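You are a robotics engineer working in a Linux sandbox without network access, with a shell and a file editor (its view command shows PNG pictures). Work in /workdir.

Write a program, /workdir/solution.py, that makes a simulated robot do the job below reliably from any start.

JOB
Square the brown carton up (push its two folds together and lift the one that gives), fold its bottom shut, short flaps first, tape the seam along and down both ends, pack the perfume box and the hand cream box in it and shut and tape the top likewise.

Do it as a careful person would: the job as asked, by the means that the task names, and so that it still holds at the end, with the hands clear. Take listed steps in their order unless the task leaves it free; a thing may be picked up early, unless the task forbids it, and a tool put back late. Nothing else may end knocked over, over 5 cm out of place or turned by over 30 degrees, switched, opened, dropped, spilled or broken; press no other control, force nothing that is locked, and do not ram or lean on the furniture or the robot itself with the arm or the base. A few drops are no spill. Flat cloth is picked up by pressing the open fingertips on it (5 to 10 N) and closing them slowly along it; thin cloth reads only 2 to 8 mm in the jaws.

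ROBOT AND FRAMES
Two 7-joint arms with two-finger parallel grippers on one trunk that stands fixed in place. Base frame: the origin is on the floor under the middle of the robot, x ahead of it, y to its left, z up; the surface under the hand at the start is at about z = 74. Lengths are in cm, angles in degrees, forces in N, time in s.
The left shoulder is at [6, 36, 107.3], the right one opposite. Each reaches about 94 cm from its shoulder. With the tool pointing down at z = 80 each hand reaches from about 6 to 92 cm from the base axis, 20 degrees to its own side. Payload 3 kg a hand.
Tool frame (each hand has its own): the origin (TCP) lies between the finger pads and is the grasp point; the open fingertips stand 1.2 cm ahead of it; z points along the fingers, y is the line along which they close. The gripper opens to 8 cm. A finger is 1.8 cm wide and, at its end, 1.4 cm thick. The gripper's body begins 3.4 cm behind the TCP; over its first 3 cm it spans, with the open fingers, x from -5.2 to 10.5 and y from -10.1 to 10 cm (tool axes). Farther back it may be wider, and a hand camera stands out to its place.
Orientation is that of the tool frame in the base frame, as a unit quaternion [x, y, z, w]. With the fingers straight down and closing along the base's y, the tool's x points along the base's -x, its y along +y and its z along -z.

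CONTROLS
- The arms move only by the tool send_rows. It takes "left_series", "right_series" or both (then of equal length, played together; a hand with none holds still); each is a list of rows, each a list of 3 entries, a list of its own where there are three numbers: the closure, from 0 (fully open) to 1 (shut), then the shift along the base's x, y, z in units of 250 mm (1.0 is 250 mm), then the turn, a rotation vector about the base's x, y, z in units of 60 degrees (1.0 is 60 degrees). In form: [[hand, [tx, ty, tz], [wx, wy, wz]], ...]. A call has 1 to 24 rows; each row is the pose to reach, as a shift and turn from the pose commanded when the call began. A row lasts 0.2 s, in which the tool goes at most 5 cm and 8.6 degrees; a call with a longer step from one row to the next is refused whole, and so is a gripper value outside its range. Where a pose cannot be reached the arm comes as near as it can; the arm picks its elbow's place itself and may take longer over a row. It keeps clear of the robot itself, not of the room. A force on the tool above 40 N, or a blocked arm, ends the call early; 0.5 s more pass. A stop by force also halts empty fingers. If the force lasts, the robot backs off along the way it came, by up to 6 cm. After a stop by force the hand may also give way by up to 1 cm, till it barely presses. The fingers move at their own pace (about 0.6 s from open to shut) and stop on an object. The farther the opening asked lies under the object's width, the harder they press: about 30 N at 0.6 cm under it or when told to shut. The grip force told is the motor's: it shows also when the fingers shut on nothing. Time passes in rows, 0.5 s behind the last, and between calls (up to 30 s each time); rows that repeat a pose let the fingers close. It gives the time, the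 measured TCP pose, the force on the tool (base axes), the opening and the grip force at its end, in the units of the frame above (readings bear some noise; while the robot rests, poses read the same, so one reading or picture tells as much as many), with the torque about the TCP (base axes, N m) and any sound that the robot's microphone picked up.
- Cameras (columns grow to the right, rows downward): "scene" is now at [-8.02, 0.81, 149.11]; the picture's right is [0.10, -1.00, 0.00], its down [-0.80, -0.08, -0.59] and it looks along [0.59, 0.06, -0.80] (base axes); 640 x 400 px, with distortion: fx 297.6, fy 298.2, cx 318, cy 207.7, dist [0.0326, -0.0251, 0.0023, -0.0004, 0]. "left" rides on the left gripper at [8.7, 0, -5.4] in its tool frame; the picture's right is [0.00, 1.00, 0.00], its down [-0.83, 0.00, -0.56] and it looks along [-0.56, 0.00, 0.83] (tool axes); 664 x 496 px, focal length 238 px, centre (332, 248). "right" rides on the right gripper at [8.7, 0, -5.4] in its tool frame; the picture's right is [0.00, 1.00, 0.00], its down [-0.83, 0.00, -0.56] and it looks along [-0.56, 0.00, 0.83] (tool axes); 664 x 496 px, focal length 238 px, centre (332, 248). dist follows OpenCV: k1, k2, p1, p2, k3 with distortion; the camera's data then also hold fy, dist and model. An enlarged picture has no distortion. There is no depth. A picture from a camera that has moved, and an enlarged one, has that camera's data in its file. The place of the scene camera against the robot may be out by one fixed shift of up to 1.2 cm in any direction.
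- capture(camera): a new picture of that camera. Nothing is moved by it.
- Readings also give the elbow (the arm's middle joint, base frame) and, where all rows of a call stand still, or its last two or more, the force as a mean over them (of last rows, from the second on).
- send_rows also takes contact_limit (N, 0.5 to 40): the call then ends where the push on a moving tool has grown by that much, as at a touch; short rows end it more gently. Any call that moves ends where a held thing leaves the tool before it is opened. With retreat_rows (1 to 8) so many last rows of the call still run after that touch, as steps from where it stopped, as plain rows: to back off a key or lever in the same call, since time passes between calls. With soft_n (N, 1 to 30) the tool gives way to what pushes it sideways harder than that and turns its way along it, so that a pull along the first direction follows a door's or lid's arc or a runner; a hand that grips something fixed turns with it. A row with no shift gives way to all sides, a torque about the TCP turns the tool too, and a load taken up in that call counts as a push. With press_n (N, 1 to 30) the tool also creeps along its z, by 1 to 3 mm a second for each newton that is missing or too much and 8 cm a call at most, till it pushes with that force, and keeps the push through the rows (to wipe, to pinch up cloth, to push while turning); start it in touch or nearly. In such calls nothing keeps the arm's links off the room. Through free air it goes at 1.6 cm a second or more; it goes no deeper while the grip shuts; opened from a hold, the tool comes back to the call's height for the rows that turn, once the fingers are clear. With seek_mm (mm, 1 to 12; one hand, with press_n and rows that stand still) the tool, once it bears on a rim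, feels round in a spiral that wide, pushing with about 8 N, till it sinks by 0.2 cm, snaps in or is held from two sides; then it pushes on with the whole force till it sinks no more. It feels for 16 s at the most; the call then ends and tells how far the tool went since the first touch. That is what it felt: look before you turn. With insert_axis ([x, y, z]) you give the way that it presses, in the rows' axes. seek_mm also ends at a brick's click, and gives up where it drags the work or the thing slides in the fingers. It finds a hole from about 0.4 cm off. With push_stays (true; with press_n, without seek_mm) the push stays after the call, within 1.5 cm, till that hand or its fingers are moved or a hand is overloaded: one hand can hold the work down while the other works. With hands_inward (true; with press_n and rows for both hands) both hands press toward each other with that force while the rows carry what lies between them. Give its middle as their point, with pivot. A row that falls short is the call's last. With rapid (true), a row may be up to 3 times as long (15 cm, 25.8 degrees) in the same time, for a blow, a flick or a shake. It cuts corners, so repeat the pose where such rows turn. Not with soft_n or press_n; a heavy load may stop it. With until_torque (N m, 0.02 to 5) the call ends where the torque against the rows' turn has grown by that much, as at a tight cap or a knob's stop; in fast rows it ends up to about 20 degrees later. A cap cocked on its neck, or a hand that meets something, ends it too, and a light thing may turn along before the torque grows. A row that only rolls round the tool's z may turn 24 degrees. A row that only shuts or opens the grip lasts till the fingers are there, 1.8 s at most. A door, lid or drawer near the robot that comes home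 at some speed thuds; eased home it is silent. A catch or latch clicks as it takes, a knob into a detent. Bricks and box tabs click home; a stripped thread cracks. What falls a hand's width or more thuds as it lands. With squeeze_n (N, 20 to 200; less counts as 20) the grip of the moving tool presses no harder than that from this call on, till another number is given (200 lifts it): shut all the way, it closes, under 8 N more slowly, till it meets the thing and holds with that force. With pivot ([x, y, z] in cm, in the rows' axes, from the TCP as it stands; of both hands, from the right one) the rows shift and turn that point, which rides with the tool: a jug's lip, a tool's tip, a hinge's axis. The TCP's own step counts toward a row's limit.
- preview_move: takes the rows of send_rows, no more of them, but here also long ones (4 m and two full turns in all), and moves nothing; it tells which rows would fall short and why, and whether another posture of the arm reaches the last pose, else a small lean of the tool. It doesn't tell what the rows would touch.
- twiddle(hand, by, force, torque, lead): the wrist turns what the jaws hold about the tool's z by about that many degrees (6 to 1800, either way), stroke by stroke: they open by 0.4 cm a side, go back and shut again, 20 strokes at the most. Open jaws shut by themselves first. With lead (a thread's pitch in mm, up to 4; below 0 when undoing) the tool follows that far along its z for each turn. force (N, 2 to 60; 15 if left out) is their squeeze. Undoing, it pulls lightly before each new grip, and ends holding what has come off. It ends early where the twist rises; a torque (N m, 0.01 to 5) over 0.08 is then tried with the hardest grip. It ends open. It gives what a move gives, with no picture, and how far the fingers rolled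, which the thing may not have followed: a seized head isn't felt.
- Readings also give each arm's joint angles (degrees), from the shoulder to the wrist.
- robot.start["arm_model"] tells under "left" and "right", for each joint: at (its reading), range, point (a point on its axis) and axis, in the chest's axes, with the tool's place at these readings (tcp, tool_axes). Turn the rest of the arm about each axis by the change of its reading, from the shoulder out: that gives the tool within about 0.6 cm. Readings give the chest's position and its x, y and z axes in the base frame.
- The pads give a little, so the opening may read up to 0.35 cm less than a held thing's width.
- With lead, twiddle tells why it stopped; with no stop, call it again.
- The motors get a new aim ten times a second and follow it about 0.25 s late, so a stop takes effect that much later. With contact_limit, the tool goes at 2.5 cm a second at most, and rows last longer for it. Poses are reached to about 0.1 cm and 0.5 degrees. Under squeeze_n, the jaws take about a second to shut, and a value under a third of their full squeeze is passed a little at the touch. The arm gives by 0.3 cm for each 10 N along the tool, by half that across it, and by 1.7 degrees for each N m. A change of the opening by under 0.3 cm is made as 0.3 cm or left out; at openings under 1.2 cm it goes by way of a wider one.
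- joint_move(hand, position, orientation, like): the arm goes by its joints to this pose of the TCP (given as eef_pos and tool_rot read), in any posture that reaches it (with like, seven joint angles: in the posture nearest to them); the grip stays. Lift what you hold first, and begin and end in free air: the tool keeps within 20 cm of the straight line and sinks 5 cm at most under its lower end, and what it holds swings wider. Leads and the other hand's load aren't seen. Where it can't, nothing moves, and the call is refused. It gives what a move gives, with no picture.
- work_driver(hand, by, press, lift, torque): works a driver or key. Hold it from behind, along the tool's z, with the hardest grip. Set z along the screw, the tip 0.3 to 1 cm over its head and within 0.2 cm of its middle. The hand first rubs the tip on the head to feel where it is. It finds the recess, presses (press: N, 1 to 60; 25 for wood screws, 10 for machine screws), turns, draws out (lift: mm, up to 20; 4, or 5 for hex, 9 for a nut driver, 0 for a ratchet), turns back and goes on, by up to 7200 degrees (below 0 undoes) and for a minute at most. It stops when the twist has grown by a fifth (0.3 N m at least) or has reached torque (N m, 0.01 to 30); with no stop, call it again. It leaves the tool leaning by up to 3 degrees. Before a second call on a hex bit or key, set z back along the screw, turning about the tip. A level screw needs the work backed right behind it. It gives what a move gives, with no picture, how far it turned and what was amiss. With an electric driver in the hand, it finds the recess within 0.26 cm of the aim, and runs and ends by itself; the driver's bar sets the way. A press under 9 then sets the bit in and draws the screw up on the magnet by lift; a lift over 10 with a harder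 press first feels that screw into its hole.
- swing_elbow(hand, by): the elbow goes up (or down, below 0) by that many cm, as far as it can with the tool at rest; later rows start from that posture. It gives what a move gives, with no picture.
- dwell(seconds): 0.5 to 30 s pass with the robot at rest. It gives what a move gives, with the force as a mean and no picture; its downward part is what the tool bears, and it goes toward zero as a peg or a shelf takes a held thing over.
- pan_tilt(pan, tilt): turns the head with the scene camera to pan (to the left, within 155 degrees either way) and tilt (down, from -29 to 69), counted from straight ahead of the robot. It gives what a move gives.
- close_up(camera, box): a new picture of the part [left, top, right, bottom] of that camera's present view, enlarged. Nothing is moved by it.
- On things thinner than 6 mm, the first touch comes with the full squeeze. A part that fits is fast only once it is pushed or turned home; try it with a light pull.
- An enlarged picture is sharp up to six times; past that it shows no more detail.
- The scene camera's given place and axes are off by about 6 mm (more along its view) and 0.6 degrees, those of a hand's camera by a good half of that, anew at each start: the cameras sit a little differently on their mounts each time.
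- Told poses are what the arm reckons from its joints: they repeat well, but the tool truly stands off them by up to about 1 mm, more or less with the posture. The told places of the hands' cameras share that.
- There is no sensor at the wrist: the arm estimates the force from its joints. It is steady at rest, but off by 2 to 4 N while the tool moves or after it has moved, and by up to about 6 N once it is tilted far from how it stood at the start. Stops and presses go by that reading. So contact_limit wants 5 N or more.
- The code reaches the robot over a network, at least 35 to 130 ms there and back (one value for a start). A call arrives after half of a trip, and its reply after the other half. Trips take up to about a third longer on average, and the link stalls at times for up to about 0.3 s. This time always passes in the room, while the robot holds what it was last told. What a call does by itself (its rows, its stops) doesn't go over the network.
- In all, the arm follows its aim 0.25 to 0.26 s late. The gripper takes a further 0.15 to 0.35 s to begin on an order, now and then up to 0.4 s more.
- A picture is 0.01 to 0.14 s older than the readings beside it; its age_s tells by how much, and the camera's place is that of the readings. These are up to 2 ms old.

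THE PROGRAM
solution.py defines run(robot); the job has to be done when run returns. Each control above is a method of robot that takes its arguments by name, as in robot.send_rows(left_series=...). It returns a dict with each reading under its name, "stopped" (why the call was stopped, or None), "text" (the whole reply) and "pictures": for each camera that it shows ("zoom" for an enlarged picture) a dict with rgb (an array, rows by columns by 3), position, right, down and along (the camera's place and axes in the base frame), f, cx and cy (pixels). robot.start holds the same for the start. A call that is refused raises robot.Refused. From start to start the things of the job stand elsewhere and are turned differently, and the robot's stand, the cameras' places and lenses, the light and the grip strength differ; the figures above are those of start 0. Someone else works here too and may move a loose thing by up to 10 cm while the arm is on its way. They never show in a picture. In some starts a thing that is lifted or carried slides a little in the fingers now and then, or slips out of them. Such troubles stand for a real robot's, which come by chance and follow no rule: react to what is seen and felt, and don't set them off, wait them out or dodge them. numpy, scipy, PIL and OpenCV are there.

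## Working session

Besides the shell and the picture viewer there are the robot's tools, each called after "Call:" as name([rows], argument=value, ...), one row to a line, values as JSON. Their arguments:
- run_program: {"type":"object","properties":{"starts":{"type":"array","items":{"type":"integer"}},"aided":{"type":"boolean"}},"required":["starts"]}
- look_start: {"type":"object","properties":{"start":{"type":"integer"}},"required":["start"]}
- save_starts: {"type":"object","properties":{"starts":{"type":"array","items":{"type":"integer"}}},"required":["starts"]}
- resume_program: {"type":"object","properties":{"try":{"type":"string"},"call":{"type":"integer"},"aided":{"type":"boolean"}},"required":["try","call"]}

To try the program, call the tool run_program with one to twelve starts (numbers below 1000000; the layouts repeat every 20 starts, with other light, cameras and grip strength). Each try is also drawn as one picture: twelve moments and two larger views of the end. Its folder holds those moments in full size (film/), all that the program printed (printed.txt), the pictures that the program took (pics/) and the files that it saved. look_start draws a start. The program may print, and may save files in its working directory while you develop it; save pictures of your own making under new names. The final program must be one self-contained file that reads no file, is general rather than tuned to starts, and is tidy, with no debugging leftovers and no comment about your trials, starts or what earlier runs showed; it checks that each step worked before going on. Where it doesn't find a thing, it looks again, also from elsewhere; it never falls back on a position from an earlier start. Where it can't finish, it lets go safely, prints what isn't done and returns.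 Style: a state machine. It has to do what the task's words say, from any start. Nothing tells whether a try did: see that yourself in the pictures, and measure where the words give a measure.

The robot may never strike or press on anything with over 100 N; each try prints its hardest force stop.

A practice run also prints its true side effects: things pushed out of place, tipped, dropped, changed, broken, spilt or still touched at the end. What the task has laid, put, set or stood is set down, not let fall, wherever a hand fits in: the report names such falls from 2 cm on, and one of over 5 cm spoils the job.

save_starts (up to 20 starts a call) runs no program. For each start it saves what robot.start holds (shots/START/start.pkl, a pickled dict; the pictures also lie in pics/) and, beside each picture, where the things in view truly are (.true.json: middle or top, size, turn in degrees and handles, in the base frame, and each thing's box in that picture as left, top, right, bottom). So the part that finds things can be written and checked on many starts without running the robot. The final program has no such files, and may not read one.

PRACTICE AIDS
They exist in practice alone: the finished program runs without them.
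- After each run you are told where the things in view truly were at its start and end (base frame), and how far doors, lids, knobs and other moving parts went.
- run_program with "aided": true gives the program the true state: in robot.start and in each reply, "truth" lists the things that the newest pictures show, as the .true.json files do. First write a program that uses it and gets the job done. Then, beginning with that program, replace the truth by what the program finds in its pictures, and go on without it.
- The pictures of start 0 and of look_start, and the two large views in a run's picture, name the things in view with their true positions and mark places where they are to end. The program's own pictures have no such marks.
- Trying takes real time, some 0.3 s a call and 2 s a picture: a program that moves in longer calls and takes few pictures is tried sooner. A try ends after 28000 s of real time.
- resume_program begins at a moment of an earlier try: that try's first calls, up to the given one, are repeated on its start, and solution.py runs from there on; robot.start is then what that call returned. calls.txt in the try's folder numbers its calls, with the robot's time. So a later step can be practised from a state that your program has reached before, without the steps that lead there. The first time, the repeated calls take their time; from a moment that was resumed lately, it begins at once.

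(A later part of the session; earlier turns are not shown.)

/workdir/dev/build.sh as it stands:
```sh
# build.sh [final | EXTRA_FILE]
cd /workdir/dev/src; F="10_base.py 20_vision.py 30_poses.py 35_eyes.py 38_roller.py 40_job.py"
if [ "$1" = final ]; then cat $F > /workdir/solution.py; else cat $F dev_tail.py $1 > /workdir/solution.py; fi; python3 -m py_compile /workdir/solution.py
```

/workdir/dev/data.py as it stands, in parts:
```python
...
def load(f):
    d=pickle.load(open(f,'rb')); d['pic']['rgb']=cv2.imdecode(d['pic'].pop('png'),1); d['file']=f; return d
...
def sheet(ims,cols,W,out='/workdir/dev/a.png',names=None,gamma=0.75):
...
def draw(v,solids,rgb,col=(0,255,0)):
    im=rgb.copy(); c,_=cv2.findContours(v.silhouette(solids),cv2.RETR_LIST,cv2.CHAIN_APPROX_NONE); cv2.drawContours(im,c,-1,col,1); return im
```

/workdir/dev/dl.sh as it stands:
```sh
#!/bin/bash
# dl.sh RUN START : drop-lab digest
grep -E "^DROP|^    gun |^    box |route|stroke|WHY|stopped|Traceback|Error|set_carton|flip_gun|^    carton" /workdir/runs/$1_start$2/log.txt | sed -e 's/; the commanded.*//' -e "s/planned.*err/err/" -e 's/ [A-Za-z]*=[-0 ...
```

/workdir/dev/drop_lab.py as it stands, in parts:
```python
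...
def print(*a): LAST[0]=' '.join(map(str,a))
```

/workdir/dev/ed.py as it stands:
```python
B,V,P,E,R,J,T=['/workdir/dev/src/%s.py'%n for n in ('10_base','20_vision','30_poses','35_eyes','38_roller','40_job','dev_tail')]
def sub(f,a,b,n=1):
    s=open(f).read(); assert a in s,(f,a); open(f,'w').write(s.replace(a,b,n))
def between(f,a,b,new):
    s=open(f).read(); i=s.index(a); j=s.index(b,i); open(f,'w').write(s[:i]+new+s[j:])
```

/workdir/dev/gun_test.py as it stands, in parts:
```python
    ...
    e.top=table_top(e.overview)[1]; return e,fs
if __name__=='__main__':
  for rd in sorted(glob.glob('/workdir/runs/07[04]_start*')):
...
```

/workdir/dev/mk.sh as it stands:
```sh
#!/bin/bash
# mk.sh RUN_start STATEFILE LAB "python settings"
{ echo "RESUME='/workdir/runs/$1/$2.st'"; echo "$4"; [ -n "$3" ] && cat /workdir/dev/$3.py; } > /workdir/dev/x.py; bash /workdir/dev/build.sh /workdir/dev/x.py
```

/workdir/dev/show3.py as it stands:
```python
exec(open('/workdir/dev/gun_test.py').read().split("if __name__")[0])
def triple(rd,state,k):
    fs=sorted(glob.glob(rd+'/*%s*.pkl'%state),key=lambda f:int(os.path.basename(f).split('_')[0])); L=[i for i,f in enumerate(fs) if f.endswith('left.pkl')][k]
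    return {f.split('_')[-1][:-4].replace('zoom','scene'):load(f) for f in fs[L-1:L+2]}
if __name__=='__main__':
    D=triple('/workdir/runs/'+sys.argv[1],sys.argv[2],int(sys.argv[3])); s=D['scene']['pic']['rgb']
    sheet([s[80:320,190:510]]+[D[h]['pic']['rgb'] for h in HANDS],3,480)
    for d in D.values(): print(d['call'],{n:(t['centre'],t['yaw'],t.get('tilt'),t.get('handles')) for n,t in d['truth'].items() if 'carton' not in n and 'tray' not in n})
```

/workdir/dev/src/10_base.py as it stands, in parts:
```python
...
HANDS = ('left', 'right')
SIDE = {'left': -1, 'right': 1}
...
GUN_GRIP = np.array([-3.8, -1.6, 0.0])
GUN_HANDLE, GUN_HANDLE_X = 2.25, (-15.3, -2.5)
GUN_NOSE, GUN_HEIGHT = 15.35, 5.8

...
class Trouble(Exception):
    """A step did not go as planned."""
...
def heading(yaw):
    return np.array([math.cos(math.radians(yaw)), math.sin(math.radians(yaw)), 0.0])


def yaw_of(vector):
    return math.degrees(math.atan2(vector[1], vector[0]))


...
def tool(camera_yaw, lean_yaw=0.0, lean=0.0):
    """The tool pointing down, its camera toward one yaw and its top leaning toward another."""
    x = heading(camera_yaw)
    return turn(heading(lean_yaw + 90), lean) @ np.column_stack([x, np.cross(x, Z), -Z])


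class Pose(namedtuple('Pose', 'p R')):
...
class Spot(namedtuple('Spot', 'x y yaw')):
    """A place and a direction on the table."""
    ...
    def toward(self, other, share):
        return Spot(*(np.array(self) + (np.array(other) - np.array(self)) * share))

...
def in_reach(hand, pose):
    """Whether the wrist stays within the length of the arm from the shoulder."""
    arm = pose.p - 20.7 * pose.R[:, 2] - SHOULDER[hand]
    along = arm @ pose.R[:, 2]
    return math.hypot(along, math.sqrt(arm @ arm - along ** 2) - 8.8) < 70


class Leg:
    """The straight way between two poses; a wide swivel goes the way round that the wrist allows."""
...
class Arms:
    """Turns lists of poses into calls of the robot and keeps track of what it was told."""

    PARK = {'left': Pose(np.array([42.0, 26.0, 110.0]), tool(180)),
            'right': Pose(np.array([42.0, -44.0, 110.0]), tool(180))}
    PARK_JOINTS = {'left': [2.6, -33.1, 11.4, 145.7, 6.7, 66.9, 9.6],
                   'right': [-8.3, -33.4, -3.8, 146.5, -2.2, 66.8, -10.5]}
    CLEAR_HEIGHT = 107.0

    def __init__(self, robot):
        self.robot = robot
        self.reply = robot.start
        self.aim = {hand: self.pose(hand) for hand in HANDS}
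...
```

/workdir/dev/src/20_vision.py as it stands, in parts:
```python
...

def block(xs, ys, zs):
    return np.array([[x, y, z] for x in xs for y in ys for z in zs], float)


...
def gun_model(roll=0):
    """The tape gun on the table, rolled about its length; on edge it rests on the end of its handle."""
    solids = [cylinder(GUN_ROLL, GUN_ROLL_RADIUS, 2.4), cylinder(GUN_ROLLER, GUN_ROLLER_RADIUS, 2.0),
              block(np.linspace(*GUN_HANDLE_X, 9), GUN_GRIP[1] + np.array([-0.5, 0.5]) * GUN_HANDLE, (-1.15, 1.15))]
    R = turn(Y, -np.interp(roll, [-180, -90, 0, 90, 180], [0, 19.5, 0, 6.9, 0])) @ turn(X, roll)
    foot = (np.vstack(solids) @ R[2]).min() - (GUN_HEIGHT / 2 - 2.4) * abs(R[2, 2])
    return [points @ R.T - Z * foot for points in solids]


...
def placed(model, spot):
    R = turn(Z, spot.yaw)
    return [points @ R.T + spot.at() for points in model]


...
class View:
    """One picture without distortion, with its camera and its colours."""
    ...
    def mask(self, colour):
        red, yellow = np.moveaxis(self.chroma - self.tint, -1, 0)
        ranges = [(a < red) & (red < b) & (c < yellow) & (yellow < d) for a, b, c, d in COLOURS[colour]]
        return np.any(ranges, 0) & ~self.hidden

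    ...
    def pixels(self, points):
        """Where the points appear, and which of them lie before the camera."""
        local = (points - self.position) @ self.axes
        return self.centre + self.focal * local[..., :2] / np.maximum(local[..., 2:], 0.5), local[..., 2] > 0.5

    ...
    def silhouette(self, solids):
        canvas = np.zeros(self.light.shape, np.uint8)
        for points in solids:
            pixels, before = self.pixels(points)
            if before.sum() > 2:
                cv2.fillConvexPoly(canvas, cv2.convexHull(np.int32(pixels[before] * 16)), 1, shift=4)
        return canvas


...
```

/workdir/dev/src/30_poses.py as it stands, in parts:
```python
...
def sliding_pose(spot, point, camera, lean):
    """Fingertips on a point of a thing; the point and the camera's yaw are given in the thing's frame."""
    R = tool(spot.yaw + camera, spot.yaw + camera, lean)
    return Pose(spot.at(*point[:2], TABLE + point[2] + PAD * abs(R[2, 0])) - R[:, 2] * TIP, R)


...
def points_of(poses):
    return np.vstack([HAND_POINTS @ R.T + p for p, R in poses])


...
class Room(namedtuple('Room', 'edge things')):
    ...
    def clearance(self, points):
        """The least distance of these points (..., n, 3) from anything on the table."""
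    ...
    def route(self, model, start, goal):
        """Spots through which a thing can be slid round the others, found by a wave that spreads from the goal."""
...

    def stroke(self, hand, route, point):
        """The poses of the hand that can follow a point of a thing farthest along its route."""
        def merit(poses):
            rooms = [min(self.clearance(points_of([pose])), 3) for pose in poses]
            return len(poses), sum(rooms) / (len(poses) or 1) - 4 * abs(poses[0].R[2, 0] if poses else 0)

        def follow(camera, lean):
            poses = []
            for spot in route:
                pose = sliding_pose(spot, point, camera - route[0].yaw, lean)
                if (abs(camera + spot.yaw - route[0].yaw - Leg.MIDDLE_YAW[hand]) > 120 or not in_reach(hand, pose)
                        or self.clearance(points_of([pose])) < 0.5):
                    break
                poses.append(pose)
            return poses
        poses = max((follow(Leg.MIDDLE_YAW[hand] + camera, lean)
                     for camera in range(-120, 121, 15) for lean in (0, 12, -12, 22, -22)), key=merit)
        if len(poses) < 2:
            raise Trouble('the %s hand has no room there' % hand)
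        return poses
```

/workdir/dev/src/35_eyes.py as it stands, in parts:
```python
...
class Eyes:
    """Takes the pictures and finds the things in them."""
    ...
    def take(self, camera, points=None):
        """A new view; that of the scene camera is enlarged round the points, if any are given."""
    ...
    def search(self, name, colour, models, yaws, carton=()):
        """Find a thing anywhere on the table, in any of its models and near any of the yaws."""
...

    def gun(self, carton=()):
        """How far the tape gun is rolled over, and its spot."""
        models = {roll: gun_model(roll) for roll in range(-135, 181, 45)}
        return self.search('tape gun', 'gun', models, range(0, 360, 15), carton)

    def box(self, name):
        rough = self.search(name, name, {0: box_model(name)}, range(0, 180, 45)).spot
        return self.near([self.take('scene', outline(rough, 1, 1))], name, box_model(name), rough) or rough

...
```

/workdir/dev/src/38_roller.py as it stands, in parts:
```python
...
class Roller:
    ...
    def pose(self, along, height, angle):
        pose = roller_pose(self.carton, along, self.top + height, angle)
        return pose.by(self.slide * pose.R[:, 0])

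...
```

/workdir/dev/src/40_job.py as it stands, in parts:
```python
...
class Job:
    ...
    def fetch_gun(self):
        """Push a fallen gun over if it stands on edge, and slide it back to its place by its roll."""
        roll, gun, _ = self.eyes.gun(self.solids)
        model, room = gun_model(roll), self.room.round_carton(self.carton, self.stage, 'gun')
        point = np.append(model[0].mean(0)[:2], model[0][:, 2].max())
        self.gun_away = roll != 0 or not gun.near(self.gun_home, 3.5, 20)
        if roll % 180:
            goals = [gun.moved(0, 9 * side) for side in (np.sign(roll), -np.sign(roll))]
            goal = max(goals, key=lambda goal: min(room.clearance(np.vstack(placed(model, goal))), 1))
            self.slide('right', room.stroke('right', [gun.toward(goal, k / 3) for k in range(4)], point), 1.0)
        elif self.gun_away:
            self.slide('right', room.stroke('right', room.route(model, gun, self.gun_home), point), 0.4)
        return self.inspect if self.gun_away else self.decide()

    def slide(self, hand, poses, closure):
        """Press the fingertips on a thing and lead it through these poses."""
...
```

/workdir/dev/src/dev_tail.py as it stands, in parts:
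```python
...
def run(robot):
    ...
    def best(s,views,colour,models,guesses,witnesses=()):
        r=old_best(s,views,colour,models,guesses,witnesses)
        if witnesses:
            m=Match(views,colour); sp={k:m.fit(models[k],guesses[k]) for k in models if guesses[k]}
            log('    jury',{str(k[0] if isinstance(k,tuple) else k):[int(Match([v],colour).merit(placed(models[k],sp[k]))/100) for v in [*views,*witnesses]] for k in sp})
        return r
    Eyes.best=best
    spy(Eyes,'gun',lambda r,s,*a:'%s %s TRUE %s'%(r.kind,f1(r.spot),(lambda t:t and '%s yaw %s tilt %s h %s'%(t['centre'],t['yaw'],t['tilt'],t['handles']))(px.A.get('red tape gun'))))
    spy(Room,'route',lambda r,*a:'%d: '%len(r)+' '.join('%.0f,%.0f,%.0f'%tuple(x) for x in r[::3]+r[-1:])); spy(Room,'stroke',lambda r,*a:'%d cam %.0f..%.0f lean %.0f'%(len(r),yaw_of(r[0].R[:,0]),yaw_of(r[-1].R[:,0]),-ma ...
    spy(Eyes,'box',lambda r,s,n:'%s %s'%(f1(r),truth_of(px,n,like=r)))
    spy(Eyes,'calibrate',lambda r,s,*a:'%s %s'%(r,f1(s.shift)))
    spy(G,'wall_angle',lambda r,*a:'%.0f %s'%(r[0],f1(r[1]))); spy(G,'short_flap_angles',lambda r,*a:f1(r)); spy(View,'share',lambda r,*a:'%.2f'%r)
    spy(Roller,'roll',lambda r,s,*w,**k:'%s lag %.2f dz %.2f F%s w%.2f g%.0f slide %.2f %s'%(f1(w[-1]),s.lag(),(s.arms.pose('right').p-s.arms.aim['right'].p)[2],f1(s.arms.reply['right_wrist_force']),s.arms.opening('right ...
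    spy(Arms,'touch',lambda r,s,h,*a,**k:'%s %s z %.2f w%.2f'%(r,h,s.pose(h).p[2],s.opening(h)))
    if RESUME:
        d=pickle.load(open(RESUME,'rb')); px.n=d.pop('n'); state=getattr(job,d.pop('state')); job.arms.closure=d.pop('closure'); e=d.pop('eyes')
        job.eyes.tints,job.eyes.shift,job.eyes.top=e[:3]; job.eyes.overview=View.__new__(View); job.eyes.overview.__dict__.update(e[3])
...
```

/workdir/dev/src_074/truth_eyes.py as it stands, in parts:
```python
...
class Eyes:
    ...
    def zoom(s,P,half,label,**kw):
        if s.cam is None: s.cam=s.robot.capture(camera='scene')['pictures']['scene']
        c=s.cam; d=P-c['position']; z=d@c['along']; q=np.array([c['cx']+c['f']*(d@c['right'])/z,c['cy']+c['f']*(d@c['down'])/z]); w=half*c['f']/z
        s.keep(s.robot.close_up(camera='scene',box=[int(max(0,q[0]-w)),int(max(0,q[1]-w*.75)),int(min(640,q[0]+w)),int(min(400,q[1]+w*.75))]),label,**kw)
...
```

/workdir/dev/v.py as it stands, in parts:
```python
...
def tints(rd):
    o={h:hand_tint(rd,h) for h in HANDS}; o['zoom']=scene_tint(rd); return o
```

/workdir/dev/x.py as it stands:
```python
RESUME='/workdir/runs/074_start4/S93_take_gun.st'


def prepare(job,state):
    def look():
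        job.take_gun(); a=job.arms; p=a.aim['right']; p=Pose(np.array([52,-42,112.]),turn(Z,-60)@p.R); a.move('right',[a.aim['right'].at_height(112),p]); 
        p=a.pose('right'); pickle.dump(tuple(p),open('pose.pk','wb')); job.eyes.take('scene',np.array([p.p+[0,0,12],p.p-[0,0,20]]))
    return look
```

```bash
cd /workdir; python3 - <<'E' && echo ok
exec(open('/workdir/dev/gun_test.py').read().split("if __name__")[0])
rd=sorted(glob.glob('/workdir/runs/078*'))[0]; p,R=pickle.load(open(rd+'/pose.pk','rb')); d=load(sorted(glob.glob(rd+'/*zoom.pkl'))[-1]); st=pickle.load(open('/workdir/runs/074_start4/S93_take_gun.st','rb'))
v=View(d['pic'],shift=st['eyes'][1]); A=R@tool(180).T
xs=np.arange(-17,17,.04); ys=np.arange(8,-8,-.04); G=np.stack(np.meshgrid(xs,ys,[-2.7]),-1)[:,:,0]; W=(G-GUN_GRIP)@A.T+p
px=v.pixels(W)[0].astype('float32'); im=cv2.remap(d['pic']['rgb'],px[...,0],px[...,1],1)
for x in range(-15,16,5): cv2.line(im,(int((x+17)/.04),0),(int((x+17)/.04),400),(0,255,0),1); cv2.putText(im,str(x),(int((x+17)/.04),12),0,.5,(255,255,0))
for y in (-5,0,5): cv2.line(im,(0,int((8-y)/.04)),(850,int((8-y)/.04)),(0,255,0),1); cv2.putText(im,str(y),(0,int((8-y)/.04)),0,.5,(255,255,0))
sheet([im],1,850)
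E
```

```text
ok
```

View /workdir/dev/a.png

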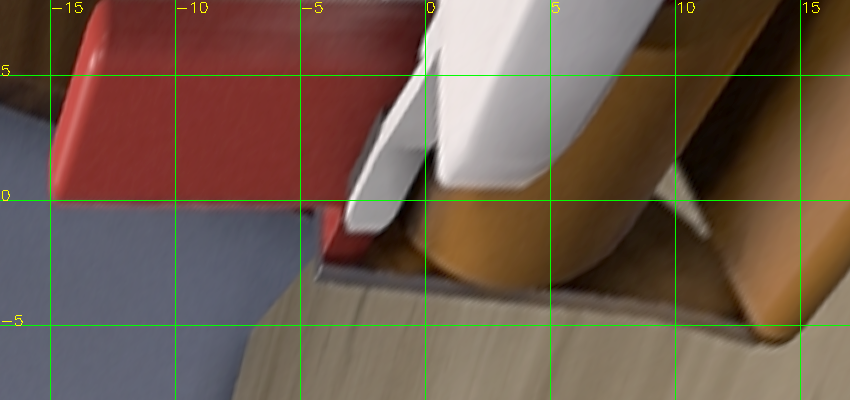

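```bash
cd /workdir
python3 - <<'E'
exec(open('dev/ed.py').read())
sub(B,"""Pose(np.array([42.0, 26.0, 110.0]), tool(180)),
            'right': Pose(np.array([42.0, -44.0, 110.0]), tool(180))}""","""Pose(np.array([45.0, 26.0, 110.0]), tool(180, 180, 10)),
            'right': Pose(np.array([45.0, -44.0, 110.0]), tool(180, 180, 10))}""")
sub(B,"GUN_NOSE, GUN_HEIGHT = 15.35, 5.8","GUN_PLATE = [(-4.0, 2.5), (5.0, 2.8), (14.8, -4.0), (14.0, -6.0), (-4.0, -2.8)]\nGUN_NOSE, GUN_HEIGHT = 15.35, 5.8")
sub(V,'''def block(xs''','''class Screen(np.ndarray):
    """The corners of a sheet of no telling colour; it hides the solids from where the corners run anticlockwise."""


def block(xs''')
sub(V,'''GUN_HANDLE, (-1.15, 1.15))]
''','''GUN_HANDLE, (-1.15, 1.15)),
              np.array([(x, y, -2.6) for x, y in GUN_PLATE]).view(Screen)]
''')
sub(V,"- (GUN_HEIGHT / 2 - 2.4) * abs(R[2, 2])","- 0.3 * abs(R[2, 2])")
sub(V,'''            if before.sum() > 2:
                cv2.fillConvexPoly(canvas, cv2.convexHull(np.int32(pixels[before] * 16)), 1, shift=4)''',
'''            solid = not isinstance(points, Screen)
            if before.sum() > 2 and (solid or np.linalg.det(points[:3] - self.position) < 0):
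                cv2.fillConvexPoly(canvas, cv2.convexHull(np.int32(pixels[before] * 16)), int(solid), shift=4)''')
between(E,'    def gun(self, carton=()):','    def box(self','''    def gun(self, carton=()):
        """How far the tape gun is rolled over, and its spot."""
        models = {roll: gun_model(roll) for roll in range(-135, 181, 45)}
        return self.search('tape gun', 'gun', models, range(0, 360, 15), carton)

''')
between(P,'    def stroke(self','        if len(poses) < 2:','''    def stroke(self, route, point):
        """The hand that can follow a point of a thing farthest along its route, and its poses."""
        def follow(hand, swivel, lean):
            poses, camera = [], Leg.MIDDLE_YAW[hand] + swivel - route[0].yaw
            for spot in route:
                pose = sliding_pose(spot, point, camera, lean)
                if (abs(swivel + spot.yaw - route[0].yaw) > 120 or not in_reach(hand, pose)
                        or pose.p[1] * SIDE[hand] > 14 or self.clearance(points_of([pose])) < 0.5):
                    break
                poses.append(pose)
            room = np.mean([min(self.clearance(points_of([pose])), 3) for pose in poses] or 0)
            return (len(poses), room - abs(lean) / 15 - abs(swivel) / 300), hand, poses
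        _, hand, poses = max((follow(*way) for way in itertools.product(HANDS, range(-120, 121, 15), (0, 12, -12, 20, -20))),
                             key=lambda stroke: stroke[0])
''')
sub(P,'''            raise Trouble('the %s hand has no room there' % hand)
        return poses''','''            raise Trouble('neither hand has room there')
        return hand, poses''')
sub(J,"self.slide('right', room.stroke('right', [gun.toward(goal, k / 3) for k in range(4)], point), 1.0)","self.slide(*room.stroke([gun.toward(goal, k / 3) for k in range(4)], point), 1.0)")
sub(J,"self.slide('right', room.stroke('right', room.route(model, gun, self.gun_home), point), 0.4)","self.slide(*room.stroke(room.route(model, gun, self.gun_home), point), 0.4)")
sub(T,"'%d cam %.0f..%.0f lean %.0f'%(len(r),yaw_of(r[0].R[:,0]),yaw_of(r[-1].R[:,0]),-math.degrees(math.asin(r[0].R[2,0])))","'%s %d cam %.0f..%.0f lean %.0f'%(r[0],len(r[1]),yaw_of(r[1][0].R[:,0]),yaw_of(r[1][-1].R[:,0]),-math.degrees(math.asin(r[1][0].R[2,0])))")
E
python3 - <<'E'
exec(open('/workdir/dev/gun_test.py').read().split("if __name__")[0])
m=placed(gun_model(180),Spot(50,0,0)); print(type(m[3]),np.linalg.det(m[3][:3]-[50,0,150]),np.linalg.det(placed(gun_model(0),Spot(50,0,0))[3][:3]-[50,0,150]),np.vstack(gun_model(0))[:,2].min(),gun_model(0)[0][:,2].max())
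E
ls runs/077_start4/*.st | sort -V | tail -12 | tr '\n' ' '
cat >> dev/drop_lab.py <<'E'
_gun=Eyes.gun
def gun_zoomed(s,*a):
    r=_gun(s,*a)
    if r.kind: s.take('scene',np.vstack(placed(gun_model(r.kind),r.spot))[::9])
    return r
Eyes.gun=gun_zoomed
E
```

```text
<class '__main__.Screen'> -4534.698000000004 4855.398000000006 0.2999999999999998 5.3
runs/077_start4/S153_recover.st runs/077_start4/S157_inspect.st runs/077_start4/S161_fetch_gun.st runs/077_start4/S170_recover.st runs/077_start4/S174_inspect.st runs/077_start4/S178_fetch_gun.st runs/077_start4/S187_recover.st runs/077_start4/S191_inspect.st runs/077_start4/S195_fetch_gun.st runs/077_start4/S204_recover.st runs/077_start4/S208_inspect.st runs/077_start4/S212_fetch_gun.st 
```

```bash
cd /workdir; python3 - <<'E'
exec(open('/workdir/dev/gun_test.py').read().split("if __name__")[0])
print([type(s).__name__ for s in placed(gun_model(90),Spot(50,0,0))])
E
bash dev/mk.sh 077_start4 S157_inspect drop_lab "LAB_DROPS=7; SEED=3; MAXFAIL=2"
```

```text
['ndarray', 'ndarray', 'ndarray', 'Screen']
```

Call:
resume_program(try="077_start4", call=157, aided=true)

```text
start 4: the program ran to its end; ended at 365 s after 32 calls; force stops 0; side effects: none; picture: runs/079_start4/film.png
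truly, at the start (base frame, cm): brown carton middle [58.4, -10.5, 74.2], turned 43.0 degrees; perfume box middle [55.7, 18.7, 76.4], turned -45.0 degrees; brown carton inside top [61.3, -13.6, 81.8], turned 43.0 degrees; hand cream box middle [63.8, 27.5, 76.2], turned -40.0 degrees; brown carton left bottom flap middle [61.4, -18.9, 74.8], turned to 0.0 degrees (shut 90.0, open 0.0); brown carton left wall middle [55.8, -12.9, 74.8], turned to 2.0 degrees (shut 90.0, open 0.0); brown carton front bottom flap middle [64.3, -16.8, 74.2], turned to 0.0 degrees (shut 90.0, open 0.0); wooden tray middle [59.8, 23.1, 74.6], turned 47.0 degrees; red tape gun middle [60.7, -45.3, 76.9], turned -4.0 degrees; brown carton left top flap middle [50.2, -6.8, 74.8], turned to 0.0 degrees (shut 90.0, open 0.0); brown carton front top flap middle [52.5, -4.2, 74.2], turned to 0.0 degrees (shut 90.0, open 0.0); brown carton back top flap middle [63.5, 6.0, 75.1], turned to 0.0 degrees (shut 90.0, open 0.0); brown carton back bottom flap middle [75.3, -6.7, 75.1], turned to 0.0 degrees (shut 90.0, open 0.0); brown carton back wall middle [69.4, -0.3, 75.1], turned to 178.0 degrees (shut 90.0, open 0.0)
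truly, at the end (base frame, cm): brown carton middle [49.0, -6.4, 86.4], turned -159.0 degrees; perfume box middle [55.7, 18.7, 76.4], turned -45.0 degrees; brown carton inside top [51.8, -13.5, 90.6], turned -159.0 degrees; hand cream box middle [63.8, 27.5, 76.2], turned -40.0 degrees; brown carton back bottom flap middle [52.9, -18.2, 93.7], turned to 50.2 degrees (shut 90.0, open 0.0); brown carton right bottom flap middle [44.7, -16.5, 90.6], turned to 93.6 degrees (shut 90.0, open 0.0); brown carton back wall middle [54.0, -20.9, 86.4], turned to 92.6 degrees (shut 90.0, open 0.0); brown carton right wall middle [41.1, -17.7, 86.4], turned to 87.4 degrees (shut 90.0, open 0.0); wooden tray middle [59.8, 23.1, 74.6], turned 47.0 degrees; brown carton front bottom flap middle [50.1, -9.1, 93.7], turned to 50.1 degrees (shut 90.0, open 0.0); brown carton left bottom flap middle [58.3, -10.8, 90.6], turned to 92.9 degrees (shut 90.0, open 0.0); brown carton back top flap middle [53.9, -20.9, 77.8], turned to 0.9 degrees (shut 90.0, open 0.0); brown carton right top flap middle [41.1, -17.7, 78.2], turned to -0.0 degrees (shut 90.0, open 0.0)
truly, parts that move: brown carton left bottom flap turns from 90 (shut) to 0 (open) degrees: 0 at the start, 0 to 93 on the way, 92.9 at the end; brown carton left wall turns from 90 (shut) to 0 (open) degrees: 2 at the start, 2 to 89.8 on the way, 87.4 at the end; brown carton front bottom flap turns from 90 (shut) to 0 (open) degrees: 0 at the start, 0 to 50.2 on the way, 50.1 at the end; brown carton left top flap turns from 90 (shut) to 0 (open) degrees: 0 at the start, 0 to 1.5 on the way, 1.5 at the end; brown carton front top flap turns from 90 (shut) to 0 (open) degrees: 0 at the start, 0 to 0.4 on the way, 0.4 at the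 end; brown carton back top flap turns from 90 (shut) to 0 (open) degrees: 0 at the start, 0 to 0.9 on the way, 0.9 at the end; brown carton back bottom flap turns from 90 (shut) to 0 (open) degrees: 0 at the start, 0 to 50.3 on the way, 50.2 at the end; brown carton back wall turns from 90 (shut) to 0 (open) degrees: 178 at the start, 90.2 to 178 on the way, 92.6 at the end
```

```bash
cd /workdir; bash dev/dl.sh 079 4
```

```text
    carton ('bottom up', 92, 50) [51.6 -13.5 199.8] err(al -0.17 ac -0.10 yaw 0.7) (0.2s)
    gun -90 [88.8 -5.2 252.8] TRUE None (7.9s)
  WHY fetch_gun: neither hand has room there
    carton ('bottom up', 92, 50) [51.6 -13.6 200.0] err(al -0.09 ac -0.06 yaw 1.0) (0.3s)
    gun -90 [88.8 -5.1 253.2] TRUE None (7.8s)
  WHY fetch_gun: neither hand has room there
    carton ('bottom up', 92, 50) [51.6 -13.6 200.2] err(al -0.09 ac -0.06 yaw 1.2) (0.2s)
    gun -90 [88.9 -5.3 252.5] TRUE None (7.8s)
  WHY fetch_gun: neither hand has room there
```

```bash
cd /workdir; python3 - <<'E' && echo ok
exec(open('/workdir/dev/show3.py').read().split("if __name__=='__main__':\n    D=")[0].replace("__name__","'x'"))
rd='/workdir/runs/079_start4'; D=triple(rd,'fetch_gun',0); st=pickle.load(open('/workdir/runs/077_start4/S157_inspect.st','rb'))
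z=load(sorted(glob.glob(rd+'/*fetch_gun_zoom.pkl'))[1]); m=placed(gun_model(-90),Spot(88.8,-5.2,252.8)); ims=[]
v=View(z['pic'],shift=st['eyes'][1]); ims.append(draw(v,[np.array(m[3])],draw(v,m,z['pic']['rgb']),(0,255,255)))
for h in HANDS: v=View(D[h]['pic']); ims.append(draw(v,m,D[h]['pic']['rgb']))
sheet(ims,3,500); print([(k,[(np.round(o[0],1)) for o in v]) for k,v in st['room'][1].items() if k=='leaflet'])
E
```

```text
/070_start0 gun 0 d [ 0.5 -0.3] 0 8.0s | [ 0.  -0.3] 0 | [-0.1 -0.4] -0 | flat [ 49.5 -22.3 117.5] | hand 0.12 -0.05 0.8 | hand 0.10 -0.11 0.2
/070_start2 gun 0 d [ 0.3 -0. ] 1 6.6s | [ 0.2 -0.1] -3 | [0.3 0.4] -1 | flat [ 64.6 -23.  101.5] | hand 0.33 0.00 1.5 | hand 0.31 -0.05 1.2
/070_start3 gun 0 d [0.4 0.2] 0 7.9s | [ 0.1 -0.2] -0 | [-0.2 -0.1] 4 | flat [ 45.1 -16.6  90.2] | hand 0.14 0.38 0.8 | hand 0.14 0.31 1.0
/070_start4 gun 0 d [-0.1  0.1] 1 7.5s | [0.  0.3] 3 | [-0.1  0.4] 2 | flat [64.  -5.2 43.5] | hand 0.29 -0.03 1.0 | hand 0.05 -0.11 0.5
/070_start5 gun 0 d [ 0.7 -0.4] 1 7.6s | [-0.1  0.4] 0 | [0.3 0.4] 2 | flat [ 58.2 -16.7 125.5] | hand 0.54 -0.22 1.2 | hand 0.70 -0.30 1.0
/070_start6 gun 0 d [ 0.4 -0.7] 1 7.0s | [-0.2 -0.3] 0 | [-0.2 -0.2] -1 | flat [ 44.3 -16.6  73.2] | hand 0.38 -0.39 0.5 | hand 0.20 -0.53 0.2
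074_start10 gun 0 d [-0.1 -0.2] 1 7.7s | [-0.1  0. ] -0 | [-0.2  0.1] 1 | flat [ 58.9 -18.6 104. ] | hand 0.03 -0.09 0.8 | hand 0.01 -0.03 0.5
074_start11 gun 0 d [ 0.3 -0. ] 2 7.4s | [-0.1  0.4] 1 | [-0.1  0.3] 0 | flat [ 66.6 -16.2 110.5] | hand 0.42 -0.01 0.5 | hand 0.55 0.18 1.0
/074_start4 gun 0 d [ 0.1 -0. ] 1 6.5s | [0.  0.3] 3 | [0.  0.2] 4 | flat [64.2 -5.  42.8] | hand 0.43 -0.08 0.0 | hand 0.35 -0.02 1.0
/074_start7 gun 0 d [-0.4  0.6] 1 6.7s | [-0.3  0.8] 1 | [-0.7  0.7] 4 | flat [63.6 -5.  92.2] | hand 0.14 0.38 1.0 | hand 0.08 0.31 0.8
/074_start8 gun 0 d [0.4 0.3] 0 6.8s | [0. 0.] 2 | [ 0.2 -0. ] 0 | flat [49.1 -9.9 62. ] | hand -0.17 0.25 0.8 | hand -0.05 0.25 0.2
/074_start9 gun 0 d [ 0.4 -0.6] 1 7.0s | [ 0.4 -0.5] -1 | [ 0.4 -0.5] 0 | flat [ 58.  -11.2 155. ] | hand 0.39 -0.24 0.5 | hand 0.44 -0.17 0.8
[('leaflet', [array([ 98.9, -19.2,  -9. ])])]
ok
```

View /workdir/dev/a.png

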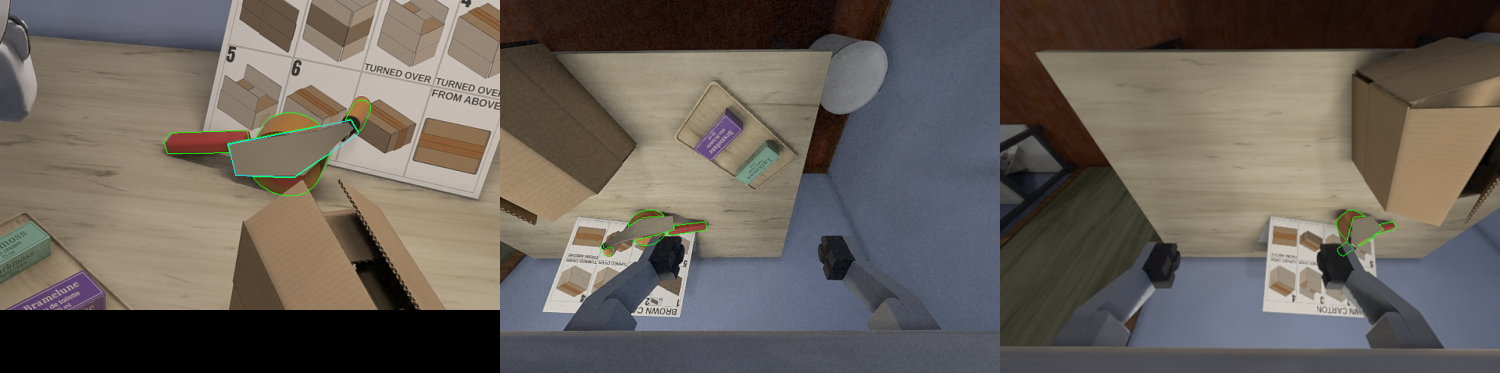

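```bash
cd /workdir; sed -i "s/^if __name__=='__main__':/if __name__=='__main__' and sys.argv[0].endswith('gun_test.py'):/" dev/gun_test.py; sed -i "s/^if __name__=='__main__':/if sys.argv[0].endswith('show3.py'):/" dev/show3.py; python3 - <<'E'
exec(open('dev/ed.py').read())
between(P,'    def stroke(self','        if len(poses) < 2:','''    def stroke(self, route, point):
        """The hand that can follow a point of a thing farthest along its route, and its poses.

        Where the point is out of reach, the fingers press a little nearer to the robot.
        """
        def follow(hand, swivel, lean, nearer):
            poses, camera = [], Leg.MIDDLE_YAW[hand] + swivel - route[0].yaw
            for spot in route:
                pose = sliding_pose(spot, point - heading(-route[0].yaw) * nearer, camera, lean)
                if (abs(swivel + spot.yaw - route[0].yaw) > 120 or not in_reach(hand, pose)
                        or pose.p[1] * SIDE[hand] > 14 or self.clearance(points_of([pose])) < 0.5):
                    break
                poses.append(pose)
            room = np.mean([min(self.clearance(points_of([pose])), 3) for pose in poses] or 0)
            return len(poses) + (room - abs(lean) / 15 - abs(swivel) / 300 - 2 * nearer) / 5, hand, poses
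        ways = itertools.product(HANDS, range(-120, 121, 15), (0, 12, -12, 20, -20), (0, 2.2))
        _, hand, poses = max((follow(*way) for way in ways), key=lambda stroke: stroke[0])
''')
E
bash dev/mk.sh 077_start4 S157_inspect drop_lab "LAB_DROPS=7; SEED=3; MAXFAIL=2"
```

```text
(no output)
```

Call:
resume_program(try="077_start4", call=157, aided=true)

```text
start 4: the program ran to its end; ended at 781 s after 204 calls; force stops 0; side effects: none; picture: runs/080_start4/film.png
truly, at the start (base frame, cm): brown carton middle [58.4, -10.5, 74.2], turned 43.0 degrees; perfume box middle [55.7, 18.7, 76.4], turned -45.0 degrees; brown carton inside top [61.3, -13.6, 81.8], turned 43.0 degrees; hand cream box middle [63.8, 27.5, 76.2], turned -40.0 degrees; brown carton left bottom flap middle [61.4, -18.9, 74.8], turned to 0.0 degrees (shut 90.0, open 0.0); brown carton left wall middle [55.8, -12.9, 74.8], turned to 2.0 degrees (shut 90.0, open 0.0); brown carton front bottom flap middle [64.3, -16.8, 74.2], turned to 0.0 degrees (shut 90.0, open 0.0); wooden tray middle [59.8, 23.1, 74.6], turned 47.0 degrees; red tape gun middle [60.7, -45.3, 76.9], turned -4.0 degrees; brown carton left top flap middle [50.2, -6.8, 74.8], turned to 0.0 degrees (shut 90.0, open 0.0); brown carton front top flap middle [52.5, -4.2, 74.2], turned to 0.0 degrees (shut 90.0, open 0.0); brown carton back top flap middle [63.5, 6.0, 75.1], turned to 0.0 degrees (shut 90.0, open 0.0); brown carton back bottom flap middle [75.3, -6.7, 75.1], turned to 0.0 degrees (shut 90.0, open 0.0); brown carton back wall middle [69.4, -0.3, 75.1], turned to 178.0 degrees (shut 90.0, open 0.0)
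truly, at the end (base frame, cm): brown carton middle [51.3, -3.3, 86.4], turned -156.0 degrees; perfume box middle [55.7, 18.7, 76.4], turned -45.0 degrees; brown carton inside top [54.5, -10.3, 90.6], turned -156.0 degrees; hand cream box middle [63.8, 27.5, 76.2], turned -40.0 degrees; red tape gun middle [65.6, -36.6, 76.7], turned -159.0 degrees; brown carton back wall middle [57.0, -17.6, 86.4], turned to 92.6 degrees (shut 90.0, open 0.0); brown carton back top flap middle [57.0, -17.5, 77.8], turned to 1.1 degrees (shut 90.0, open 0.0); brown carton back bottom flap middle [55.9, -14.9, 93.7], turned to 49.0 degrees (shut 90.0, open 0.0); brown carton right wall middle [44.0, -15.0, 86.4], turned to 87.4 degrees (shut 90.0, open 0.0); brown carton right bottom flap middle [47.5, -13.6, 90.6], turned to 93.4 degrees (shut 90.0, open 0.0); brown carton right top flap middle [44.0, -15.0, 78.2], turned to -0.0 degrees (shut 90.0, open 0.0); brown carton left bottom flap middle [60.9, -7.3, 90.6], turned to 92.7 degrees (shut 90.0, open 0.0); brown carton left wall middle [64.4, -5.9, 86.4], turned to 87.4 degrees (shut 90.0, open 0.0); brown carton left top flap middle [64.3, -5.9, 78.2], turned to 1.4 degrees (shut 90.0, open 0.0); brown carton front bottom flap middle [52.5, -5.9, 93.7], turned to 49.7 degrees (shut 90.0, open 0.0); brown carton front top flap middle [51.3, -3.3, 77.8], turned to 0.4 degrees (shut 90.0, open 0.0)
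truly, parts that move: brown carton left bottom flap turns from 90 (shut) to 0 (open) degrees: 0 at the start, 0 to 92.9 on the way, 92.7 at the end; brown carton left wall turns from 90 (shut) to 0 (open) degrees: 2 at the start, 2 to 88.5 on the way, 87.4 at the end; brown carton front bottom flap turns from 90 (shut) to 0 (open) degrees: 0 at the start, 0 to 52.6 on the way, 49.7 at the end; brown carton left top flap turns from 90 (shut) to 0 (open) degrees: 0 at the start, 0 to 1.5 on the way, 1.4 at the end; brown carton front top flap turns from 90 (shut) to 0 (open) degrees: 0 at the start, 0 to 0.4 on the way, 0.4 at the end; brown carton back top flap turns from 90 (shut) to 0 (open) degrees: 0 at the start, 0 to 1.1 on the way, 1.1 at the end; brown carton back bottom flap turns from 90 (shut) to 0 (open) degrees: 0 at the start, 0 to 50.2 on the way, 49 at the end; brown carton back wall turns from 90 (shut) to 0 (open) degrees: 178 at the start, 91.5 to 178 on the way, 92.6 at the end
```

```bash
cd /workdir; bash dev/dl.sh 080 4 150
```

```text
    carton ('bottom up', 92, 50) [51.6 -13.5 199.8] err(al -0.17 ac -0.10 yaw 0.7) (0.2s)
    gun -90 [88.9 -5.1 252.8] TRUE None (6.8s)
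    stroke right 4 cam 170..170 lean 20 (0.0s)
    carton ('bottom up', 92, 50) [47.6 -15.5 201.2] err(al -0.31 ac -0.04 yaw -1.1) (0.2s)
    gun 0 [82.0 -3.2 254.5] TRUE None (6.9s)
    route 15: 82,-3,254 73,-12,297 70,-21,297 73,-30,327 64,-39,357 61,-45,357 (0.6s)
    stroke right 15 cam 170..-87 lean 12 (0.2s)
    carton ('bottom up', 92, 50) [43.1 -19.5 165.5] err(al 0.16 ac -0.11 yaw -0.8) (0.2s)
    gun 0 [61.0 -44.8 342.2] TRUE [60.7, -44.7, 76.9] yaw -19.0 tilt 0 h [[51.3, -43.3, 76.9]] (7.3s)
STATE #189 set_carton elbows 0 0
    carton ('bottom up', 92, 50) [50.9 -21.1 167.2] err(al -0.05 ac -0.15 yaw -0.6) (0.2s)
STATE #197 set_carton elbows 0 0
   #203 send_rows [] stopped in row 7 (left hand): the arm was blocked (forearm on something outside)
    carton ('bottom up', 92, 50) [54.9 -11.9 203.2] err(al -0.09 ac -0.14 yaw 0.7) (0.3s)
    gun 0 [61.1 -44.7 342.0] TRUE [60.7, -44.7, 76.9] yaw -19.0 tilt 0 h [[51.3, -43.3, 76.9]] (6.1s)
DROP 1 raise 0.59 [57.2 -46.7 92.4]
    carton ('bottom up', 92, 50) [54.9 -12.0 204.2] err(al -0.06 ac -0.08 yaw 1.7) (0.4s)
    gun 0 [49.5 -42.3 300.5] TRUE [49.3, -42.3, 76.9] yaw -61.0 tilt 0 h [[43.2, -35.0, 76.9]] (7.4s)
    route 5: 50,-42,300 58,-45,342 61,-45,357 (0.7s)
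    stroke right 5 cam -130..-73 lean -0 (0.4s)
    carton ('bottom up', 92, 50) [55.0 -12.0 203.8] err(al -0.18 ac -0.03 yaw 1.2) (0.3s)
    gun 0 [60.5 -45.9 -8.2] TRUE [60.1, -45.9, 76.9] yaw -9.0 tilt 0 h [[50.6, -46.2, 76.9]] (7.1s)
    gun 0 [60.5 -45.9 -8.2] TRUE [60.1, -45.9, 76.9] yaw -9.0 tilt 0 h [[50.6, -46.2, 76.9]] (7.0s)
DROP 2 raise 0.37 [57.2 -46.7 94.3]
    carton ('bottom up', 92, 50) [54.2 -10.2 202.5] err(al -0.12 ac -0.17 yaw -1.5) (0.4s)
    gun -90 [62.2 -30.5 263.5] TRUE [62.3, -30.5, 78.9] yaw -98.0 tilt 90 h [[63.6, -21.3, 77.2]] (7.5s)
    stroke right 4 cam -130..-130 lean -0 (0.3s)
    carton ('bottom up', 92, 50) [54.3 -10.2 203.0] err(al -0.18 ac -0.14 yaw -1.0) (0.2s)
    gun -90 [70.9 -31.5 266.5] TRUE [71.0, -31.5, 78.9] yaw -95.0 tilt 90 h [[71.7, -22.1, 77.2]] (7.5s)
    stroke right 4 cam -145..-145 lean -0 (0.4s)
    carton ('bottom up', 92, 50) [54.3 -10.2 203.2] err(al -0.18 ac -0.14 yaw -0.8) (0.2s)
    gun -90 [79.4 -32.0 268.0] TRUE None (7.3s)
    stroke right 4 cam -145..-145 lean -0 (0.3s)
    carton ('bottom up', 92, 50) [54.3 -10.2 203.5] err(al -0.18 ac -0.14 yaw -0.5) (0.2s)
    gun 0 [71.2 -30.9 253.2] TRUE [71.2, -31.0, 76.9] yaw -107.0 tilt 0 h [[72.3, -21.5, 76.9]] (7.1s)
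    route 8: 71,-31,253 61,-39,297 61,-45,342 61,-45,357 (0.7s)
    stroke right 8 cam -130..-26 lean -0 (0.5s)
    gun 0 [61.8 -45.2 -11.8] TRUE [61.3, -45.2, 76.9] yaw -13.0 tilt 0 h [[51.8, -44.8, 76.9]] (5.8s)
    gun 0 [61.6 -45.1 -11.8] TRUE [61.3, -45.2, 76.9] yaw -13.0 tilt 0 h [[51.8, -44.8, 76.9]] (6.7s)
DROP 3 back 0.47 [45.7 -34.0 102.2]
    gun -45 [61.7 -34.4 183.0] TRUE [65.6, -36.6, 76.7] yaw -159.0 tilt 176 h [[74.9, -34.9, 76.1]] (9.9s)
    stroke right 4 cam -130..-130 lean -0 (0.4s)
  WHY fetch_gun: the right fingers found nothing to press on
    gun -45 [61.7 -34.4 183.0] TRUE [65.6, -36.6, 76.7] yaw -159.0 tilt 176 h [[74.9, -34.9, 76.1]] (10.2s)
    stroke right 4 cam -130..-130 lean -0 (0.4s)
  WHY fetch_gun: the right fingers found nothing to press on
    gun -45 [61.7 -34.4 183.0] TRUE [65.6, -36.6, 76.7] yaw -159.0 tilt 176 h [[74.9, -34.9, 76.1]] (10.3s)
    stroke right 4 cam -130..-130 lean -0 (0.4s)
  WHY fetch_gun: the right fingers found nothing to press on
```

```bash
cd /workdir; grep -A3 "#203" runs/080_start4/log.txt | cut -c1-330; grep "^STATE" runs/080_start4/log.txt | sed -n 4,12p; python3 - <<'E' && echo ok
exec(open('/workdir/dev/show3.py').read())
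rd='/workdir/runs/080_start4'; D=triple(rd,'fetch_gun',-1); st=pickle.load(open('/workdir/runs/077_start4/S157_inspect.st','rb')); tints=st['eyes'][0]
z=load(sorted(glob.glob(rd+'/*fetch_gun_zoom.pkl'))[-1]); m=placed(gun_model(180),Spot(65.6,-36.6,-159)); ims=[]
v=View(z['pic'],tints['scene'],shift=st['eyes'][1]); ims.append(draw(v,m,z['pic']['rgb']))
def cls(v,im):
    im=im.copy()//2; im[v.mask('gun')]=(255,0,255); im[v.mask('wood')]=(90,90,0); im[v.mask('card')]=(0,90,200); return im
ims.append(draw(v,m,cls(v,z['pic']['rgb'])))
v=View(D['right']['pic'],tints['right']); ims.append(draw(v,m,D['right']['pic']['rgb'])[90:330,280:520]); ims.append(draw(v,m,cls(v,D['right']['pic']['rgb']))[90:330,280:520])
sheet(ims,4,380)
E
cat dev/kin.py | head -40
```

```text
   #203 send_rows [] stopped in row 7 (left hand): the arm was blocked (forearm on something outside); the commanded pose is now the measured one
    carton ('bottom up', 92, 50) [54.9 -11.9 203.2] planned [53.0 -13.0 205.0] err(al -0.09 ac -0.14 yaw 0.7) Kbf=49 Kw=93 fbf=50 lbf=93 rbf=94 rw=87 (0.3s)
STATE #206 t=440 take_gun elbows 44 -36
    gun 0 [61.1 -44.7 342.0] TRUE [60.7, -44.7, 76.9] yaw -19.0 tilt 0 h [[51.3, -43.3, 76.9]] (6.1s)
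STATE #173 t=354 fetch_gun elbows 31 -33
STATE #182 t=386 inspect elbows 31 -55
STATE #186 t=391 fetch_gun elbows 31 -47
STATE #189 t=391 take_gun elbows 0 0
STATE #189 t=391 set_carton elbows 0 0
STATE #193 t=414 inspect elbows 31 -34
STATE #197 t=418 take_gun elbows 31 -32
STATE #197 t=418 set_carton elbows 0 0
STATE #202 t=431 inspect elbows 34 -36
ok
import numpy as np, math
from scipy.spatial.transform import Rotation as Rot
def rodr(a,t):
    K=np.array([[0,-a[2],a[1]],[a[2],0,-a[0]],[-a[1],a[0],0]]); return np.eye(3)+math.sin(t)*K+(1-math.cos(t))*K@K
class Arm:
    def __init__(s,start,h):
        m=start['arm_model'][h]; c=np.array(start['chest position'])
        s.q0=np.array(m['at']); s.lim=np.array(m['range']); s.P=np.array(m['point'])+c
        s.A=np.array(m['axis']); s.A/=np.linalg.norm(s.A,axis=1)[:,None]
        s.tcp=np.array(m['tcp'])+c; U,_,V=np.linalg.svd(np.array(m['tool_axes']).T); s.R=U@V
    def fk(s,q):
        R=np.eye(3); t=np.zeros(3); P=[];A=[]
        for i in range(7):
            P.append(R@s.P[i]+t); A.append(R@s.A[i]); Q=rodr(s.A[i],math.radians(q[i]-s.q0[i]))
            t=t+R@(s.P[i]-Q@s.P[i]); R=R@Q
        return R@s.tcp+t,R@s.R,np.array(P),np.array(A)
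    def ik(s,p,R,q,rest=None,it=40,pull=0.15):
        q=np.array(q,float); mid=s.lim.mean(1); half=(s.lim[:,1]-s.lim[:,0])/2
        for k in range(it):
            x,X,P,A=s.fk(q); e=np.r_[(p-x)/20,Rot.from_matrix(R@X.T).as_rotvec()]
            J=np.vstack([np.cross(A,x-P).T/20,A.T]); Ji=J.T@np.linalg.inv(J@J.T+1e-3*np.eye(6))
            n=(q-mid)/half; g=-n**7*0.6
            if rest is not None: g=g+pull*np.radians(rest-q)*np.array([1,.3,1,0,.3,0,0])
            d=Ji@e+((np.eye(7)-Ji@J)@g if k<it-6 else 0); d*=min(1,0.3/max(1e-9,abs(d).max()))
            q=np.clip(q+np.degrees(d),s.lim[:,0],s.lim[:,1])
        x,X,P,A=s.fk(q)
        return q,np.linalg.norm(p-x)+20*Rot.from_matrix(R@X.T).magnitude(),(np.minimum(q-s.lim[:,0],s.lim[:,1]-q)).min()
```

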